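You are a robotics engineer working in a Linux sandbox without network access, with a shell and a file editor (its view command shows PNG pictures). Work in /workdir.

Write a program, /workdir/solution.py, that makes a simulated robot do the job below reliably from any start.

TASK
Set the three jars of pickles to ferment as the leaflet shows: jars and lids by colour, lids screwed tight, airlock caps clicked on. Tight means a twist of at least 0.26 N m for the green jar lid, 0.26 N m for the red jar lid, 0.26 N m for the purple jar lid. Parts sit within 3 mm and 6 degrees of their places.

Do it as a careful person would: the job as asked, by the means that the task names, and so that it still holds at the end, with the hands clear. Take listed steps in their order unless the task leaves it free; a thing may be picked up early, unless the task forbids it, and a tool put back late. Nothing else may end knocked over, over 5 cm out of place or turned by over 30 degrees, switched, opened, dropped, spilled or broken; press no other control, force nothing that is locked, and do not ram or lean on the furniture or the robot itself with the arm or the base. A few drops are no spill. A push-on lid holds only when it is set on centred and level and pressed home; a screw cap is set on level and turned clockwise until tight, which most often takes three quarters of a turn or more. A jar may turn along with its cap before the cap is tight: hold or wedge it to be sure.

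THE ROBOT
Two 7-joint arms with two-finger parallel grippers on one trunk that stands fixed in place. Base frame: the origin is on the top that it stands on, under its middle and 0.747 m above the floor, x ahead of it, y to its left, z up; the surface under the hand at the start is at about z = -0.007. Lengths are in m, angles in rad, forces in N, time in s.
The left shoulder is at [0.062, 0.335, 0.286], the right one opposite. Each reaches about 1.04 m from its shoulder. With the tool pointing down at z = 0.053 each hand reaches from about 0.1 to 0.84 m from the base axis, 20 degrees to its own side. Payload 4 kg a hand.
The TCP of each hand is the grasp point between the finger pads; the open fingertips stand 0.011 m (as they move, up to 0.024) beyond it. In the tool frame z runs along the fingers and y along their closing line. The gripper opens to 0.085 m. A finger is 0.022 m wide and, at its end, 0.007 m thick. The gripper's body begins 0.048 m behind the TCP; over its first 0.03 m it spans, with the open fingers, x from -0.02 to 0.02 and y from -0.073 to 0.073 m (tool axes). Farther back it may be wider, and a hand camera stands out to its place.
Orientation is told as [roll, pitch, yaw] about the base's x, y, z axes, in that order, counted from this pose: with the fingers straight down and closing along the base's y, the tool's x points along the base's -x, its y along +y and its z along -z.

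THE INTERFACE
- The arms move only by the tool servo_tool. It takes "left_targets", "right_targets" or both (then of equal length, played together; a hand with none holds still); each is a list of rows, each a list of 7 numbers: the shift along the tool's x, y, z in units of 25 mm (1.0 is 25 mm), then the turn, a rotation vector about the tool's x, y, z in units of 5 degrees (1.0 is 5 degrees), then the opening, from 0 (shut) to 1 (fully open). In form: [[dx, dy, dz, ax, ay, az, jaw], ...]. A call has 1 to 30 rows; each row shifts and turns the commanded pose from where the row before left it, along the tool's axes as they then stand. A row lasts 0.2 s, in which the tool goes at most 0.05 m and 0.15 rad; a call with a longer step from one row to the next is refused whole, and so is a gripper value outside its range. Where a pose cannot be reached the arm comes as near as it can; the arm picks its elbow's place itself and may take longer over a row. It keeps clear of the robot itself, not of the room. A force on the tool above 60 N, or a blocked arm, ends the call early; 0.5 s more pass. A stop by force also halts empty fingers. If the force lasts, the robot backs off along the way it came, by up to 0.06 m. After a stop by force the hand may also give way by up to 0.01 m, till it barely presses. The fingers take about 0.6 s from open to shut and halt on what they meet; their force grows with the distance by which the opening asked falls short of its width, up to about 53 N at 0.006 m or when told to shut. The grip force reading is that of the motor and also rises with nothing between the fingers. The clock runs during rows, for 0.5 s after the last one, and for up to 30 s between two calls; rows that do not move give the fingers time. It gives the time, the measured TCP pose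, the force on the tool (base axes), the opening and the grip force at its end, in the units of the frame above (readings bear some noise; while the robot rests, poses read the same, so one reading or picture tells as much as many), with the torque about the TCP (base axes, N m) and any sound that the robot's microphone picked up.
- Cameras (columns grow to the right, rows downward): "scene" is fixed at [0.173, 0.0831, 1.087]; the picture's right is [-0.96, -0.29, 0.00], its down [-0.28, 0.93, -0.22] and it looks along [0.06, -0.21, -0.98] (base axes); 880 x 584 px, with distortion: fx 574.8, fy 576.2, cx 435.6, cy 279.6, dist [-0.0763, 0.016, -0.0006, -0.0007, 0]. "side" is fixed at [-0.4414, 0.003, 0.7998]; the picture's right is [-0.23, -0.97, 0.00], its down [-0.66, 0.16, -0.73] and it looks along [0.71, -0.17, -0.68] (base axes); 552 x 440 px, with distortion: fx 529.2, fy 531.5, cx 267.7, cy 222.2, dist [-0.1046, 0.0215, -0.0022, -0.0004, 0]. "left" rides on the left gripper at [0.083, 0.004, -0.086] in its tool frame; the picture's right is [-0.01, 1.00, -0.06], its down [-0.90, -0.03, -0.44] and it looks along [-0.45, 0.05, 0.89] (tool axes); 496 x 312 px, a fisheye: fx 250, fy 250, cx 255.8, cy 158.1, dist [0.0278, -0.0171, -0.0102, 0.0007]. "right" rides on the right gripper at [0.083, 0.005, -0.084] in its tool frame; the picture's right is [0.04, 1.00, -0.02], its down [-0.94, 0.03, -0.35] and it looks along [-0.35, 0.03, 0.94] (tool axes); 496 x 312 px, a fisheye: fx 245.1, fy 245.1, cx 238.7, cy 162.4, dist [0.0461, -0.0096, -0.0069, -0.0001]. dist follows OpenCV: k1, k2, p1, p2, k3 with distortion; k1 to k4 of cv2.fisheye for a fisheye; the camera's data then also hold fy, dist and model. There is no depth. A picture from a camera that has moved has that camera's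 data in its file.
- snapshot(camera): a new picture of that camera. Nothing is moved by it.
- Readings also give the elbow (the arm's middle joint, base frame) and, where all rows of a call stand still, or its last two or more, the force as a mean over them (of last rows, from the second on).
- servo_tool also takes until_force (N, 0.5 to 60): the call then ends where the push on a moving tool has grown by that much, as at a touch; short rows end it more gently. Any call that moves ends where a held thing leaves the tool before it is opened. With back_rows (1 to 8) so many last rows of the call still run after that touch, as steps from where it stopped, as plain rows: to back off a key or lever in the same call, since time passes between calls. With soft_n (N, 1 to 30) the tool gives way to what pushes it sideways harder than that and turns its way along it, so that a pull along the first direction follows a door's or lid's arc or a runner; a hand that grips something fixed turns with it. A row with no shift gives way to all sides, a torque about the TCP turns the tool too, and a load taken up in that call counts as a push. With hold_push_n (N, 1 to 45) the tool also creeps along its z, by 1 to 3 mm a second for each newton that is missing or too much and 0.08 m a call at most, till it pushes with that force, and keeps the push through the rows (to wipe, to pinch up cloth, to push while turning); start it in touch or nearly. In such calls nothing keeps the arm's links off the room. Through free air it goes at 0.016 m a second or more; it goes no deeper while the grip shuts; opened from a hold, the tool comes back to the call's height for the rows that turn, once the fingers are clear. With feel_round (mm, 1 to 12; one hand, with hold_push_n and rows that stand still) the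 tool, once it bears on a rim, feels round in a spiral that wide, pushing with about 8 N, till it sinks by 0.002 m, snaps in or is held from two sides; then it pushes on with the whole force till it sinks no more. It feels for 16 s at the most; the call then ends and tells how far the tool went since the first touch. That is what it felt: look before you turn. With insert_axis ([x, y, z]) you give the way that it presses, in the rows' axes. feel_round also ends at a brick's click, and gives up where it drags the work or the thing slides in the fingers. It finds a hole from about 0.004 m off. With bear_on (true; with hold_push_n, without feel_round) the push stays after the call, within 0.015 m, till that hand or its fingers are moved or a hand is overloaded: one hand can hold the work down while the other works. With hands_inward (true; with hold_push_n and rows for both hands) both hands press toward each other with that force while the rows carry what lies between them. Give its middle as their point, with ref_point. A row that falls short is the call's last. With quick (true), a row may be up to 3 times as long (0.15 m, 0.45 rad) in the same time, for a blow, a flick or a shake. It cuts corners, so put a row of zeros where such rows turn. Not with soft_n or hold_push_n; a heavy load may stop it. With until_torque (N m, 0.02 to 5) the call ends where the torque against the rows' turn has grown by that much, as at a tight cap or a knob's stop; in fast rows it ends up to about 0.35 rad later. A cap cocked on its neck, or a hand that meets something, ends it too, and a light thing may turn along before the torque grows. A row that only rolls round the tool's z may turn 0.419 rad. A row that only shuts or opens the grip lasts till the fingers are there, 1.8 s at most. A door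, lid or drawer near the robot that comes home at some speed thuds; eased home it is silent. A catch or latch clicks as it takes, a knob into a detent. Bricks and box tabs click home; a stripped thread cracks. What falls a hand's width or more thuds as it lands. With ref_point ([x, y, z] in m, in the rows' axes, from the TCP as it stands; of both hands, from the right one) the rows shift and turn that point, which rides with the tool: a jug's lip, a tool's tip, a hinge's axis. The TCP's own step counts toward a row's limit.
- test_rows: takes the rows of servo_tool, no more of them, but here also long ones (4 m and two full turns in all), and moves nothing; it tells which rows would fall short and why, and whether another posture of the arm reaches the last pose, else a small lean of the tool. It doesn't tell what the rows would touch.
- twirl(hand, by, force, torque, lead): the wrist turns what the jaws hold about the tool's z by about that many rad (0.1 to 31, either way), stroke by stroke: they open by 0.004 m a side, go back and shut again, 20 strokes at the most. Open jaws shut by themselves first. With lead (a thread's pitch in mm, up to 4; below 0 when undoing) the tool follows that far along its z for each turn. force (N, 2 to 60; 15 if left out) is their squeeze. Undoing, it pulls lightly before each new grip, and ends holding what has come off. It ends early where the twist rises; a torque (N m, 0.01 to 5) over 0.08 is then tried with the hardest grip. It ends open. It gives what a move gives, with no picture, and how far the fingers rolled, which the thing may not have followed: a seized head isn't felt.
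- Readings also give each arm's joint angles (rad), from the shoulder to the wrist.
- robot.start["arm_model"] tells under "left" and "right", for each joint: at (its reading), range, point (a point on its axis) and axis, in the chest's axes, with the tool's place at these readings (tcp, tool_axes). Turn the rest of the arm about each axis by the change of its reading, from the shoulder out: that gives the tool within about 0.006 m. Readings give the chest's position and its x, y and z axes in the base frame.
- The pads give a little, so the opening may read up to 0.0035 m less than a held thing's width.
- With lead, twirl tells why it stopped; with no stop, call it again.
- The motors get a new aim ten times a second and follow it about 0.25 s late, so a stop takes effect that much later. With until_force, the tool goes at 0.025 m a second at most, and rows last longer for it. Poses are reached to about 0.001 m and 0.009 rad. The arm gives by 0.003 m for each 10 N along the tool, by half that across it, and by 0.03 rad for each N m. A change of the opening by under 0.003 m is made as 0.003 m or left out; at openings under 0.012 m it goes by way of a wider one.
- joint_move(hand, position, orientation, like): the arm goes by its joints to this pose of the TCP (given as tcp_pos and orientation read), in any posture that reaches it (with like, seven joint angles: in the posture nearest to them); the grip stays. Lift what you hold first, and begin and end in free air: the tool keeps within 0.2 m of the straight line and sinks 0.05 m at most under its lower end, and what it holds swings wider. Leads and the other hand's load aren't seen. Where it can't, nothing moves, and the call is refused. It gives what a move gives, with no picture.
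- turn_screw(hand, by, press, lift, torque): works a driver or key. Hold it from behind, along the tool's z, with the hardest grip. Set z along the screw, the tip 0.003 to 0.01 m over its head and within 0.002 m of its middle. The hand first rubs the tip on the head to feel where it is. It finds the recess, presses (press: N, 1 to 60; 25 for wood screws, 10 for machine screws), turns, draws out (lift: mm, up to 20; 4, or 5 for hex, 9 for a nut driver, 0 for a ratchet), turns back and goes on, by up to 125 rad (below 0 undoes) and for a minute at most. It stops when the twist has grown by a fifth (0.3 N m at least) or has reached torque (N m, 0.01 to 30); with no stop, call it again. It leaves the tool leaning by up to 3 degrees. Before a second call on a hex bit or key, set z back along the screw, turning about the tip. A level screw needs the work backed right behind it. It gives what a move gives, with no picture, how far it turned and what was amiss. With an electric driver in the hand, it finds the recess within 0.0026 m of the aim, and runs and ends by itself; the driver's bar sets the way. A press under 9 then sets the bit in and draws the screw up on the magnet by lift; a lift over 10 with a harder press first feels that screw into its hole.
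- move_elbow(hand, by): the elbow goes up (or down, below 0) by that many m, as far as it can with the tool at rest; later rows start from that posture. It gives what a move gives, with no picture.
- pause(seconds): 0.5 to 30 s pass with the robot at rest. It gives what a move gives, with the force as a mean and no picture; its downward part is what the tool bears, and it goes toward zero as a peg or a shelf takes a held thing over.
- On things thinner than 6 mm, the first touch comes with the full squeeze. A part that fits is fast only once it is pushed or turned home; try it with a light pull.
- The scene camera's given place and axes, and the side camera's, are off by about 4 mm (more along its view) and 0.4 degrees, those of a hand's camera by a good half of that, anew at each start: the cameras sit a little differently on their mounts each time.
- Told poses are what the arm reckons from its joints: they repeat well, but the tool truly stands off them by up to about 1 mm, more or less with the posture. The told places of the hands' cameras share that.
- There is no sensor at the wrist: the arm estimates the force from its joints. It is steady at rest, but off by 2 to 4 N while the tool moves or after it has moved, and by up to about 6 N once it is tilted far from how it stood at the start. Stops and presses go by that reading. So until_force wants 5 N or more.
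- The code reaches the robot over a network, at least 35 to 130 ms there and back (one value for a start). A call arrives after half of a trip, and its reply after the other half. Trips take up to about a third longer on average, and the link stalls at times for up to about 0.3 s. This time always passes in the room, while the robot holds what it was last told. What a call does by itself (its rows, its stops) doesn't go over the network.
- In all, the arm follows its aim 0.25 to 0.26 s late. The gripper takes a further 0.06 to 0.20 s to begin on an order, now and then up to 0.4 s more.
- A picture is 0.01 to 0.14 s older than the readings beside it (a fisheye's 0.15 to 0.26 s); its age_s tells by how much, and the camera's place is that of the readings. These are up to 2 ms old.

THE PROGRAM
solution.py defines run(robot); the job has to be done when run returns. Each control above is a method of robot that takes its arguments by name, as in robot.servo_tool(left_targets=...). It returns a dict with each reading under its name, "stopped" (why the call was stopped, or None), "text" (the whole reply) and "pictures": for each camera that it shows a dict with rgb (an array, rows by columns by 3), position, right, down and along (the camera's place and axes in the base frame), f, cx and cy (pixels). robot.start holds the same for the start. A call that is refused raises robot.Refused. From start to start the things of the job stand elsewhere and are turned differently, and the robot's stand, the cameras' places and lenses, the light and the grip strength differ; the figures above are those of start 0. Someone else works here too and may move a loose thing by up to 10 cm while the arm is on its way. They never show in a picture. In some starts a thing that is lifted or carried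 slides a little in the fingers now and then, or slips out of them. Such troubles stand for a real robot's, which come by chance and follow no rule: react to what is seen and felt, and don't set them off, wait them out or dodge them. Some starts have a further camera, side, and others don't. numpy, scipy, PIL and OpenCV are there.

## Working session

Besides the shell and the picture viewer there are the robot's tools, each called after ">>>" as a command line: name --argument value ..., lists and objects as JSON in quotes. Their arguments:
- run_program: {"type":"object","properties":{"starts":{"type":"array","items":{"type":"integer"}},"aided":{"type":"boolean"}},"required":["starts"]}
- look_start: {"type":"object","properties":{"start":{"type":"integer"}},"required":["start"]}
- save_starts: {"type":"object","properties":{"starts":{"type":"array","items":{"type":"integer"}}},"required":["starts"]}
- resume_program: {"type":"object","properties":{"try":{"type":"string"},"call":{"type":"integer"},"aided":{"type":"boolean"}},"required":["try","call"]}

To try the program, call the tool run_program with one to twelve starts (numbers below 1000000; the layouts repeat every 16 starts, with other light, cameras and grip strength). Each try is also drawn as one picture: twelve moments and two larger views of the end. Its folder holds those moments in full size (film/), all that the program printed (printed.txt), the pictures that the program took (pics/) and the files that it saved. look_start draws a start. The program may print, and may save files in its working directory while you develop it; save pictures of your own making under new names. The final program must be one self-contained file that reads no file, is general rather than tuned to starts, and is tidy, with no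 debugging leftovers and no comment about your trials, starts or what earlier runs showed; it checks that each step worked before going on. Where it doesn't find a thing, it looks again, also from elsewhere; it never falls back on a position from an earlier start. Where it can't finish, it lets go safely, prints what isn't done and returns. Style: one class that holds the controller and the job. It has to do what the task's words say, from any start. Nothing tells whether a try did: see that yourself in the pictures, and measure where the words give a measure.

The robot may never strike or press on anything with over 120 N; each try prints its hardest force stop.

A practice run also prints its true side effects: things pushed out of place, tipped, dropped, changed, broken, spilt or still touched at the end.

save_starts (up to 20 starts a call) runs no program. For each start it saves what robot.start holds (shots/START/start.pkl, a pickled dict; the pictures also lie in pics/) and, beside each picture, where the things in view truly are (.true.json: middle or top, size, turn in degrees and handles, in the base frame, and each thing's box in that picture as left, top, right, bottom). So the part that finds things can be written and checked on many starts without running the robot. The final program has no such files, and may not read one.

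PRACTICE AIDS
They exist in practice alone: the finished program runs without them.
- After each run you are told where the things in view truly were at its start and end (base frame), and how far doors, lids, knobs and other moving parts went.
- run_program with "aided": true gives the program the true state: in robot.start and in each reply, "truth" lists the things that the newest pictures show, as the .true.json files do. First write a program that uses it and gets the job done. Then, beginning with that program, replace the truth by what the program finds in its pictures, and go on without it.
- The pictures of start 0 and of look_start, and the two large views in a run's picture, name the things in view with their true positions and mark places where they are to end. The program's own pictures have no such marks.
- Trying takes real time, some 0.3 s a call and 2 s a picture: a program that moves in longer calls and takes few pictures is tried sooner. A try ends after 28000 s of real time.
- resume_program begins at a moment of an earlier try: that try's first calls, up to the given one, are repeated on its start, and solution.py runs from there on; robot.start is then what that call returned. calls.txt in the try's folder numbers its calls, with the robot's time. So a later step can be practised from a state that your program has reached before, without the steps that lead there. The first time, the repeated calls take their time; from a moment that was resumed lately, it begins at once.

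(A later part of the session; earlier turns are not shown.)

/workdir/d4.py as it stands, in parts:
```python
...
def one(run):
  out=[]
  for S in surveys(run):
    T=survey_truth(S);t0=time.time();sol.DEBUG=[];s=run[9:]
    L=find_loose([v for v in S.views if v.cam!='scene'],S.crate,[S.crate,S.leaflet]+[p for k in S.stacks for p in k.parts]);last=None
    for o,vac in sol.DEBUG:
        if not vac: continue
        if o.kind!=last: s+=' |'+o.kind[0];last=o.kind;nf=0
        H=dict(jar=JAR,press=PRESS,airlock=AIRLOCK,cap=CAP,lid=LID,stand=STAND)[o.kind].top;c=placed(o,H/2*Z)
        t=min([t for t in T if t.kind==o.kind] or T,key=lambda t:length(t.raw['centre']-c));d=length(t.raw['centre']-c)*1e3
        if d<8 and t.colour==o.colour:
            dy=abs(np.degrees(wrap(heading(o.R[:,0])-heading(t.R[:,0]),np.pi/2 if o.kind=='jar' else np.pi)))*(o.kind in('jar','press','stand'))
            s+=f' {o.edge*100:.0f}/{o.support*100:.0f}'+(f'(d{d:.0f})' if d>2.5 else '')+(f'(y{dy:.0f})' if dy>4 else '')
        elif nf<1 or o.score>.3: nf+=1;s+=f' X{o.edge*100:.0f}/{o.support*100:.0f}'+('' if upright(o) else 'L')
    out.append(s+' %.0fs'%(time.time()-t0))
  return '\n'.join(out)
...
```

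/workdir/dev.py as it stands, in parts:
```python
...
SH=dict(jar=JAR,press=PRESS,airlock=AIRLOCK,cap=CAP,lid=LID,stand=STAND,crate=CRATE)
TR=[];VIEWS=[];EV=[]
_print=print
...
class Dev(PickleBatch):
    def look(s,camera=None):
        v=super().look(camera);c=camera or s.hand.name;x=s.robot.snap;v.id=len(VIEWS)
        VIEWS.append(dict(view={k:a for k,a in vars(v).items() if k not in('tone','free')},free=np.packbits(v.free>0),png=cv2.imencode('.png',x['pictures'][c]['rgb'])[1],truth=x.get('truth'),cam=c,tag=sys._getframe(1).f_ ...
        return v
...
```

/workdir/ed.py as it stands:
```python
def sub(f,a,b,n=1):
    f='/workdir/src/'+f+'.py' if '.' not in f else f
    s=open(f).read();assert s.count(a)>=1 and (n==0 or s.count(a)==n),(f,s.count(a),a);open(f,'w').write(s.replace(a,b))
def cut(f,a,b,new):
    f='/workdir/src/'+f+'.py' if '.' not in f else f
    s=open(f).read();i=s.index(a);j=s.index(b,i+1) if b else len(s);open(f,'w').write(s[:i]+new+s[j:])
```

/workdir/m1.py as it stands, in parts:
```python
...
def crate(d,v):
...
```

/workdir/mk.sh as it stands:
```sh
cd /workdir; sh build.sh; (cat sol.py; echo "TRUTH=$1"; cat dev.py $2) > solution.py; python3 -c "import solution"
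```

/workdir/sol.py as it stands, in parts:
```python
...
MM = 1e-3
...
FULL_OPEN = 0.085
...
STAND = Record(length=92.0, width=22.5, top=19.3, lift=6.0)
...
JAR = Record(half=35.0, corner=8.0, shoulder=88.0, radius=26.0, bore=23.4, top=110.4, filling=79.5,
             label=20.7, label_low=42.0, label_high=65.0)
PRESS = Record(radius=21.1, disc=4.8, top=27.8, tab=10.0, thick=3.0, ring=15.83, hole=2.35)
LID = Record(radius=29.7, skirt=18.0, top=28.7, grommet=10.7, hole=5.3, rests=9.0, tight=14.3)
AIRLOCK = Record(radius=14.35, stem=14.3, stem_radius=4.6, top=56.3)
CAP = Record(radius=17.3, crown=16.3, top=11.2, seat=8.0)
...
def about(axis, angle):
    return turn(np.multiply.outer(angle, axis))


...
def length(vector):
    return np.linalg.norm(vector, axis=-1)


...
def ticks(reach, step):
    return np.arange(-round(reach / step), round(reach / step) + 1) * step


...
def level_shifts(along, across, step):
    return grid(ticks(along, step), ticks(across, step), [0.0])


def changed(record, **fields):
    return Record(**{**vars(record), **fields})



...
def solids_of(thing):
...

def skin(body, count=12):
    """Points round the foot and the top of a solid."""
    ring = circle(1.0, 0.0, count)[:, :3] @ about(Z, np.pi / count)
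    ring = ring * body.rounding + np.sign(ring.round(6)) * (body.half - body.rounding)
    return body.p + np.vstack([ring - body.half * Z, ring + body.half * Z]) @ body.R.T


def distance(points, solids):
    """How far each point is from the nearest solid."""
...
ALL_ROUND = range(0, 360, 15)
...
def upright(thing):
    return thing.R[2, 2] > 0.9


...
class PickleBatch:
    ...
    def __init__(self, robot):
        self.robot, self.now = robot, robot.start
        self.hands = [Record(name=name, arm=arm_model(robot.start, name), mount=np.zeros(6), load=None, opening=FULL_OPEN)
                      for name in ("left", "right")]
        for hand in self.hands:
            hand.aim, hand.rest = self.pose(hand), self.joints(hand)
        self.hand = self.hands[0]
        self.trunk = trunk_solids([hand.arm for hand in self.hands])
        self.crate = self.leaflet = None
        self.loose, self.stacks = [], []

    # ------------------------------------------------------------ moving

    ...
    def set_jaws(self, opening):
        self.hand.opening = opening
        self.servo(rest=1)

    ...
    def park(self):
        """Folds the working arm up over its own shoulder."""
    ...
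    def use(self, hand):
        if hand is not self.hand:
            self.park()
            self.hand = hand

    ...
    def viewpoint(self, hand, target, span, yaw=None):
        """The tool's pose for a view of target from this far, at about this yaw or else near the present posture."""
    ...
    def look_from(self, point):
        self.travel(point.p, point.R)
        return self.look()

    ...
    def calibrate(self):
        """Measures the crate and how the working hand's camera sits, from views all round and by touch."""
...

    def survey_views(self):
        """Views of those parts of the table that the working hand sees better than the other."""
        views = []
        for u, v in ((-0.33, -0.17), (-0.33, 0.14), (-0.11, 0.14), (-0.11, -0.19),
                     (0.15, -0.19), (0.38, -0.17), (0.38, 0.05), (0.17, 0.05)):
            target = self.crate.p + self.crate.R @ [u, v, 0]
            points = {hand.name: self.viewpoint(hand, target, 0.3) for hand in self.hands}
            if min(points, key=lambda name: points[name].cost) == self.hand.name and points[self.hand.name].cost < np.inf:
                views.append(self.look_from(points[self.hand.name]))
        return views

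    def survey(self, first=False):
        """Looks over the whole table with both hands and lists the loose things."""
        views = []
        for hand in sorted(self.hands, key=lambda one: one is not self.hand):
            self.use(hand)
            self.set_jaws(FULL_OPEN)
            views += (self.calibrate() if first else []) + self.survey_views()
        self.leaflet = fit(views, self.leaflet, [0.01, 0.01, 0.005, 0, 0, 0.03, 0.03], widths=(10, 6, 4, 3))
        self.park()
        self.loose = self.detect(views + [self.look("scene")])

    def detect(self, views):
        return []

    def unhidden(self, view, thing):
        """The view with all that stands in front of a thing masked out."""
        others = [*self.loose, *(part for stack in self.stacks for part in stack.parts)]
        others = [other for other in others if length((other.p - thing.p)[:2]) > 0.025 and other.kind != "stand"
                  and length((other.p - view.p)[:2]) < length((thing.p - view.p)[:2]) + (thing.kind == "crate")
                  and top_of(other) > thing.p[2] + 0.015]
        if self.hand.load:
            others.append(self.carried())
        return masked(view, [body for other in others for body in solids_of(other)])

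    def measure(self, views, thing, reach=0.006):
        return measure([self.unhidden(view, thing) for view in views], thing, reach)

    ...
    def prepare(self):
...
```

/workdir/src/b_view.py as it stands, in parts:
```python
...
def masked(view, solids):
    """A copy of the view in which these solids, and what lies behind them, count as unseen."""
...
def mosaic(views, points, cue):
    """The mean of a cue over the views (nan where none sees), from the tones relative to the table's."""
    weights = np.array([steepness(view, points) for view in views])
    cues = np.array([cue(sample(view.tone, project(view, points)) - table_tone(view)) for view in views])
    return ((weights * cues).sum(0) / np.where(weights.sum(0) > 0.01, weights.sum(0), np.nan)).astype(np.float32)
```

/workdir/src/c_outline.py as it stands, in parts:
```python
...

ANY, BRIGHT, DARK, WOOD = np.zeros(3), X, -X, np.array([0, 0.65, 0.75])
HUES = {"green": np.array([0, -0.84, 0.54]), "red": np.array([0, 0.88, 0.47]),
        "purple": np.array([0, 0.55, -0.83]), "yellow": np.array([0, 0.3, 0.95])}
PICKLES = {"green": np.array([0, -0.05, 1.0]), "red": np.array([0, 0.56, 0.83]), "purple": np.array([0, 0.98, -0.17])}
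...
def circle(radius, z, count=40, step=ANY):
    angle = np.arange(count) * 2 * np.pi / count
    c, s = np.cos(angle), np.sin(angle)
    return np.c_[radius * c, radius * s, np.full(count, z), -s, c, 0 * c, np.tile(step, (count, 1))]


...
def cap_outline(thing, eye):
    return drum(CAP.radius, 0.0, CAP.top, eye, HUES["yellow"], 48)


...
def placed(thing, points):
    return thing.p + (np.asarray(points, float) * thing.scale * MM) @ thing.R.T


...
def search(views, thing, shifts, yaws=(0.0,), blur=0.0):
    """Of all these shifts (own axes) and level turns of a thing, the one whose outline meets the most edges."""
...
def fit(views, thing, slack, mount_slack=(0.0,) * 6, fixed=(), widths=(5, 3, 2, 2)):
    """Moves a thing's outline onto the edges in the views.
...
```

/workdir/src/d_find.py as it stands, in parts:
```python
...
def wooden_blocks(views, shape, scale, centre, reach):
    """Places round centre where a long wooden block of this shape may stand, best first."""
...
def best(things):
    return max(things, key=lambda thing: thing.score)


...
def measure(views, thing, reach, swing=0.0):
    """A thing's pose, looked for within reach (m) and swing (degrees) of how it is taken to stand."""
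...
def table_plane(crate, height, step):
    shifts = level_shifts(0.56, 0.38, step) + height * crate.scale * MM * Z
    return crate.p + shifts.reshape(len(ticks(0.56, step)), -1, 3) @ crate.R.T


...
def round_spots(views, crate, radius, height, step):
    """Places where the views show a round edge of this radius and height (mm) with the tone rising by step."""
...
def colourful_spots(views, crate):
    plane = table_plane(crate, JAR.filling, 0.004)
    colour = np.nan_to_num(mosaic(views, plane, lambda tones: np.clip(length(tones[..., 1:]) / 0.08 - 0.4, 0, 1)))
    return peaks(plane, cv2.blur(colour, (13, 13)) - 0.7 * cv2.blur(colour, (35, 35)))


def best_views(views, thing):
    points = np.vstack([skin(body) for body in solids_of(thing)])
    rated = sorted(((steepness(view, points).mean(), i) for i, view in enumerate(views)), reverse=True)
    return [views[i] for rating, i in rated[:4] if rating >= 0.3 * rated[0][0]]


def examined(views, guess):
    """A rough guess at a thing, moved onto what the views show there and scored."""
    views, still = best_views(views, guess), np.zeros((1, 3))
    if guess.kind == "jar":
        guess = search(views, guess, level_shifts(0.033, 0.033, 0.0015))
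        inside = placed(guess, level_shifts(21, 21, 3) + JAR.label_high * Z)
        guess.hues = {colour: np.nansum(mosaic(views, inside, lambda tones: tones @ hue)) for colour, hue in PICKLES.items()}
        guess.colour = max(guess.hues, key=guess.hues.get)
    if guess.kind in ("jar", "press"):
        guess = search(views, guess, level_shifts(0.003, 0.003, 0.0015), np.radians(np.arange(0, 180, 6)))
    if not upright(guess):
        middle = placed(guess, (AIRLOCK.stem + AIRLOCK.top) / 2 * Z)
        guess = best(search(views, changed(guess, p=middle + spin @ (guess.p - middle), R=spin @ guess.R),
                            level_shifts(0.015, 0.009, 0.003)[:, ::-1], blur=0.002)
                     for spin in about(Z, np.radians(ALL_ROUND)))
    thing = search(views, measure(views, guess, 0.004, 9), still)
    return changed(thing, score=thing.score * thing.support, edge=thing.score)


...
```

View /workdir/v/a.jpg

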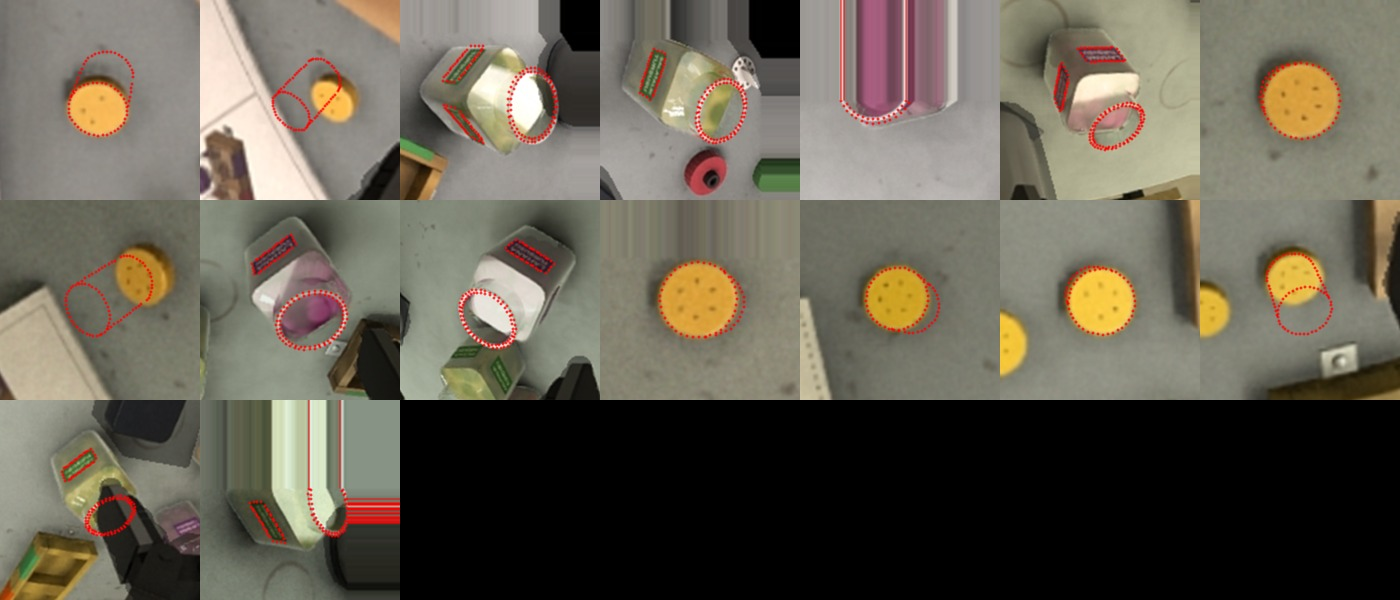

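```bash
cd /workdir && python3 - <<'E'
from ed import *
sub('d_find','return [views[i] for rating, i in rated[:4] if rating >= 0.3 * rated[0][0]]','return [views[i] for rating, i in rated[:5] if rating >= 0.2 * rated[0][0]]')
sub('d_find','level_shifts(0.56, 0.38, step)','level_shifts(0.58, 0.36, step)');sub('d_find','len(ticks(0.56, step))','len(ticks(0.58, step))')
cut('d_find','def examined(',None,'''def colour_of(views, points, hues):
    return max(hues, key=lambda colour: np.nansum(mosaic(views, points, lambda tones: tones @ hues[colour])))


def examined(views, guess):
    """A rough guess at a thing, moved onto what the views show there and scored."""
    views = best_views(views, guess)
    if guess.kind == "lid":
        guess.colour = colour_of(views, placed(guess, circle(20, LID.skirt)[:, :3]), HUES)
    if guess.kind == "jar":
        guess = search(views, guess, level_shifts(0.03, 0.03, 0.0015))
        guess.colour = colour_of(views, placed(guess, level_shifts(21, 21, 3) + JAR.label_high * Z), PICKLES)
    if guess.kind in ("jar", "press"):
        guess = search(views, guess, level_shifts(0.003, 0.003, 0.0015), np.radians(np.arange(0, 180, 6)))
    if not upright(guess):
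        middle = solids_of(guess)[0].p
        guess = best(search(views, changed(guess, p=middle + spin @ (guess.p - middle), R=spin @ guess.R),
                            level_shifts(0.015, 0.009, 0.003)[:, ::-1], blur=0.002)
                     for spin in about(Z, np.radians(ALL_ROUND)))
    thing = search(views, measure(views, guess, 0.004, 9), np.zeros((1, 3)))
    return changed(thing, score=thing.score * thing.support * min(3 * thing.seen, 1), edge=thing.score)


def guesses(views, crate, kind, known):
    """Rough poses in which things of this kind may stand or lie, in groups with the likeliest first."""
    size = crate.scale * MM
    thing = Record(kind=kind, colour=None, p=crate.p * Z, R=crate.R, scale=crate.scale)
    if kind == "stand":
        blocks = wooden_blocks(views, STAND, crate.scale, crate.p, 0.5)
        return [[changed(thing, p=block.p, R=block.R) for block in blocks[:4]]]
    if kind == "jar":
        return [[changed(thing, p=thing.p + spot) for spot in colourful_spots(views, crate)]]
    edges = {"lid": [(LID.radius, LID.skirt - 4, hue) for hue in HUES.values()], "cap": [(CAP.radius, CAP.top - 3, YELLOW)],
             "press": [(PRESS.radius, PRESS.disc, BRIGHT)], "airlock": [(AIRLOCK.radius, AIRLOCK.top + 3, BRIGHT)]}
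    groups = [[changed(thing, p=thing.p + spot) for spot in round_spots(views, crate, *edge)] for edge in edges[kind]]
    if kind == "airlock":
        stand = all_solids(other for other in known if other.kind == "stand")
        for one in groups[0]:
            one.p = one.p + STAND.lift * size * Z * (distance(one.p + 0.005 * Z, stand) < 0)
        offset = size * np.array([-(AIRLOCK.stem + AIRLOCK.top) / 2, 0, AIRLOCK.radius])
        groups.append([changed(thing, p=thing.p + spot + offset, R=about(Y, np.pi / 2))
                       for spot in round_spots(views, crate, 1.2 * AIRLOCK.radius, AIRLOCK.radius, BRIGHT)])
    return groups


def find_loose(views, crate, fixed):
    """All things of the kit that stand or lie on the table beside the crate and these fixed ones."""
    known = [crate, *fixed]

    def vacant(thing):
        return distance(thing.p + 0.012 * Z, all_solids(other for other in known if other.kind != "stand")) > 0.004

    def missing(thing):
        alike = sum(other.kind == thing.kind and other.colour == thing.colour for other in known)
        return alike < (1 if thing.colour or thing.kind == "stand" else 3)

    views = [masked(view, all_solids(fixed)) for view in views]
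    for kind in ("jar", "lid", "cap", "press", "stand", "airlock"):
        clear = [masked(view, solids_of(crate)[:kind == "stand"]) for view in views]
        seen = [examined(clear, guess) for group in guesses(clear, crate, kind, known)
                for guess in itertools.islice(filter(vacant, group), {"lid": 2, "jar": 12}.get(kind, 6))]
        for thing in sorted(seen, key=lambda one: -one.score):
            DEBUG.append((thing, vacant(thing)))
            if thing.score > 0.22 and vacant(thing) and missing(thing):
                known.append(thing)
                views = [masked(view, solids_of(thing) if kind != "stand" else []) for view in views]
    return known[1 + len(fixed):]
''')
sub('c_outline','''"purple": np.array([0, 0.55, -0.83]), "yellow": np.array([0, 0.3, 0.95])}''','"purple": np.array([0, 0.55, -0.83])}')
sub('c_outline','HUES["yellow"]','YELLOW')
sub('c_outline','ANY, BRIGHT, DARK, WOOD = np.zeros(3), X, -X, np.array([0, 0.65, 0.75])','ANY, BRIGHT, DARK = np.zeros(3), X, -X\nWOOD, YELLOW = np.array([0, 0.65, 0.75]), np.array([0, 0.3, 0.95])')
sub('e_arm','def skin(body','''def all_solids(things):
    return [body for thing in things for body in solids_of(thing)]


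def skin(body''')
cut('g_job','    def survey_views(self','    def unhidden','''    def survey(self, first=False):
        """Looks over the whole table with both hands, each time from other places, and lists the loose things."""
        self.loose, views = [], []
        shift = next(self.survey_shifts)
        targets = [self.crate.p + self.crate.R @ (shift + [u, v * (-1) ** row - 0.02, 0])
                   for row, u in enumerate(ticks(0.38, 0.19)) for v in ticks(0.18, 0.18)]
        costs = np.array([[self.viewpoint(hand, target, 0.35).cost + 0.2 * length(target - hand.arm.shoulder)
                           for target in targets] for hand in self.hands])
        for hand, own in sorted(zip(self.hands, costs), key=lambda pair: pair[0] is not self.hand):
            self.use(hand)
            self.set_jaws(FULL_OPEN)
            views += self.calibrate() if first else []
            for target in itertools.compress(targets, own <= np.minimum(costs.min(0), 10)):
                views.append(self.look_from(self.viewpoint(hand, target, 0.35)))
        self.leaflet = fit(views, self.leaflet, [0.01, 0.01, 0.005, 0, 0, 0.03, 0.03], widths=(10, 6, 4, 3))
        self.loose = self.detect(views)

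    def detect(self, views):
        return find_loose(views, self.crate, [self.leaflet, *(part for stack in self.stacks for part in stack.parts)])

''')
sub('g_job','''        self.loose, self.stacks = [], []
''','''        self.loose, self.stacks = [], []
        self.survey_shifts = itertools.cycle([0 * X, *circle(0.06, 0.0, 5)[:, :3]])
''')
sub('g_job','''    def measure(self, views, thing, reach=0.006):
        return measure([self.unhidden(view, thing) for view in views], thing, reach)''','''    def measure(self, views, thing, reach=0.006):
        return measure([self.unhidden(view, thing) for view in views], thing, reach, 1500 * reach)''')
E
sed -i 's/^TR=\[\];VIEWS/DEBUG=[];TR=[];VIEWS/' dev.py
cat > prep_only.py <<'E'

def _w(s):
    s.prepare();s.park();s.look('scene')
Dev.work=_w
E
sh mk.sh 1 prep_only.py; sed -i "s/if not vac: continue/if not vac or o.kind==last=='stand': continue/" d4.py; OMP_NUM_THREADS=1 python3 d4.py '009*'
```

```text
16 |j 85/76 69/89 55/77 X23/41 |l 89/91 85/84 79/80 X12/12 |c 92/98 98/80 96/79 X29/24 |p 91/89 96/79 76/88 X13/15 |s 71/82 |a 81/93 80/93 60/80 X26/21L 10s
17 |j 66/94 53/71 X17/13 |l 88/88 95/79 85/88 X24/15 |c 89/81 85/81 79/84 X39/32 |p 90/92 88/93 83/87 X22/26 |s X70/84 |a 76/95 85/84 74/86 X47/45L 10s
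18 |j 84/90 56/69 49/75 X22/28 |l 88/91 84/94 91/86 X5/5 |c 100/88 90/94 95/84 X38/27 |p 96/97 96/97 95/97 X16/33 |s 67/87 |a 70/87 69/87 69/84 X39/35L 10s
19 |j 90/91 56/92 55/86 X26/55 |l 99/88 89/96 89/91 X22/12 |c 97/97 93/89 90/89 X39/30 |p 95/97 90/95 79/96 X31/32 |s 72/87 |a 96/97 87/92 75/84 X25/37 9s
20 |j 55/85 53/80 50/78 X14/16 |l 95/99 90/95 98/77 X27/19 |c 100/97 99/84 99/84 X39/24 |p 90/95 90/86 89/86 X11/14 |s 80/98 |a 91/100 89/100 87/99 X40/49L 9s
21 |j 77/92 75/90 53/89 X19/31 |l 92/94 99/87 92/93 X28/19 |c 100/98 100/98 97/84 X43/27 |p 95/96 95/94 82/96 X18/27 |s 84/97 |a 69/82 59/74 57/70 X24/35L 9s
22 |j 79/92 63/83 X18/23 |l 92/94 96/88 92/82 X8/13 |c 100/100 100/92 100/86 X35/31 |p 88/95 87/95 89/92 X19/22 |s 74/87 |a 89/95 78/87 76/80 X33/38L 10s
23 |j 70/91 60/88 56/59(y45) X16/33 |l 96/82 84/80(d3) 85/72 X22/14 |c 100/83 100/79 83/83 X33/24 |p 96/99 95/97 92/97 X10/16 |s 78/92 |a 75/96 71/94 75/90 X29/31L 9s
24 |j 72/86 58/83 39/76 X24/62 |l 97/81 85/88 87/83 X26/20 |c 100/82 100/81 86/74 X42/29 |p 90/97 91/95 78/93 X11/19 |s 73/91 |a 82/83 79/81 68/78 68/77 X32/23L 10s
25 |j 82/86 58/75 46/72 X15/12 |l 98/83 87/86 85/76 X10/7 |c 99/74 85/79 93/55 X34/24 |p 91/99 79/86 76/73 X9/13 |s 58/63 |a 89/87 63/81 61/79 X37/34L 10s
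26 |j 93/93 77/91 42/84 X27/25 |l 99/88 89/79 71/87 X25/21 |c 100/90 100/82 100/81 X44/26 |p 92/86 84/89 87/85 X15/20 |s 66/81 |a 82/96 77/83 68/70 X37/35 9s
27 |j 87/93 76/90 63/92 X18/25 |l 85/86 88/82 94/68 X25/17 |c 99/87 100/85 99/82 X36/24 |p 96/88 84/97 76/95 X17/20 |s 65/88 |a 74/92 75/90 71/83 X26/41 9s
```

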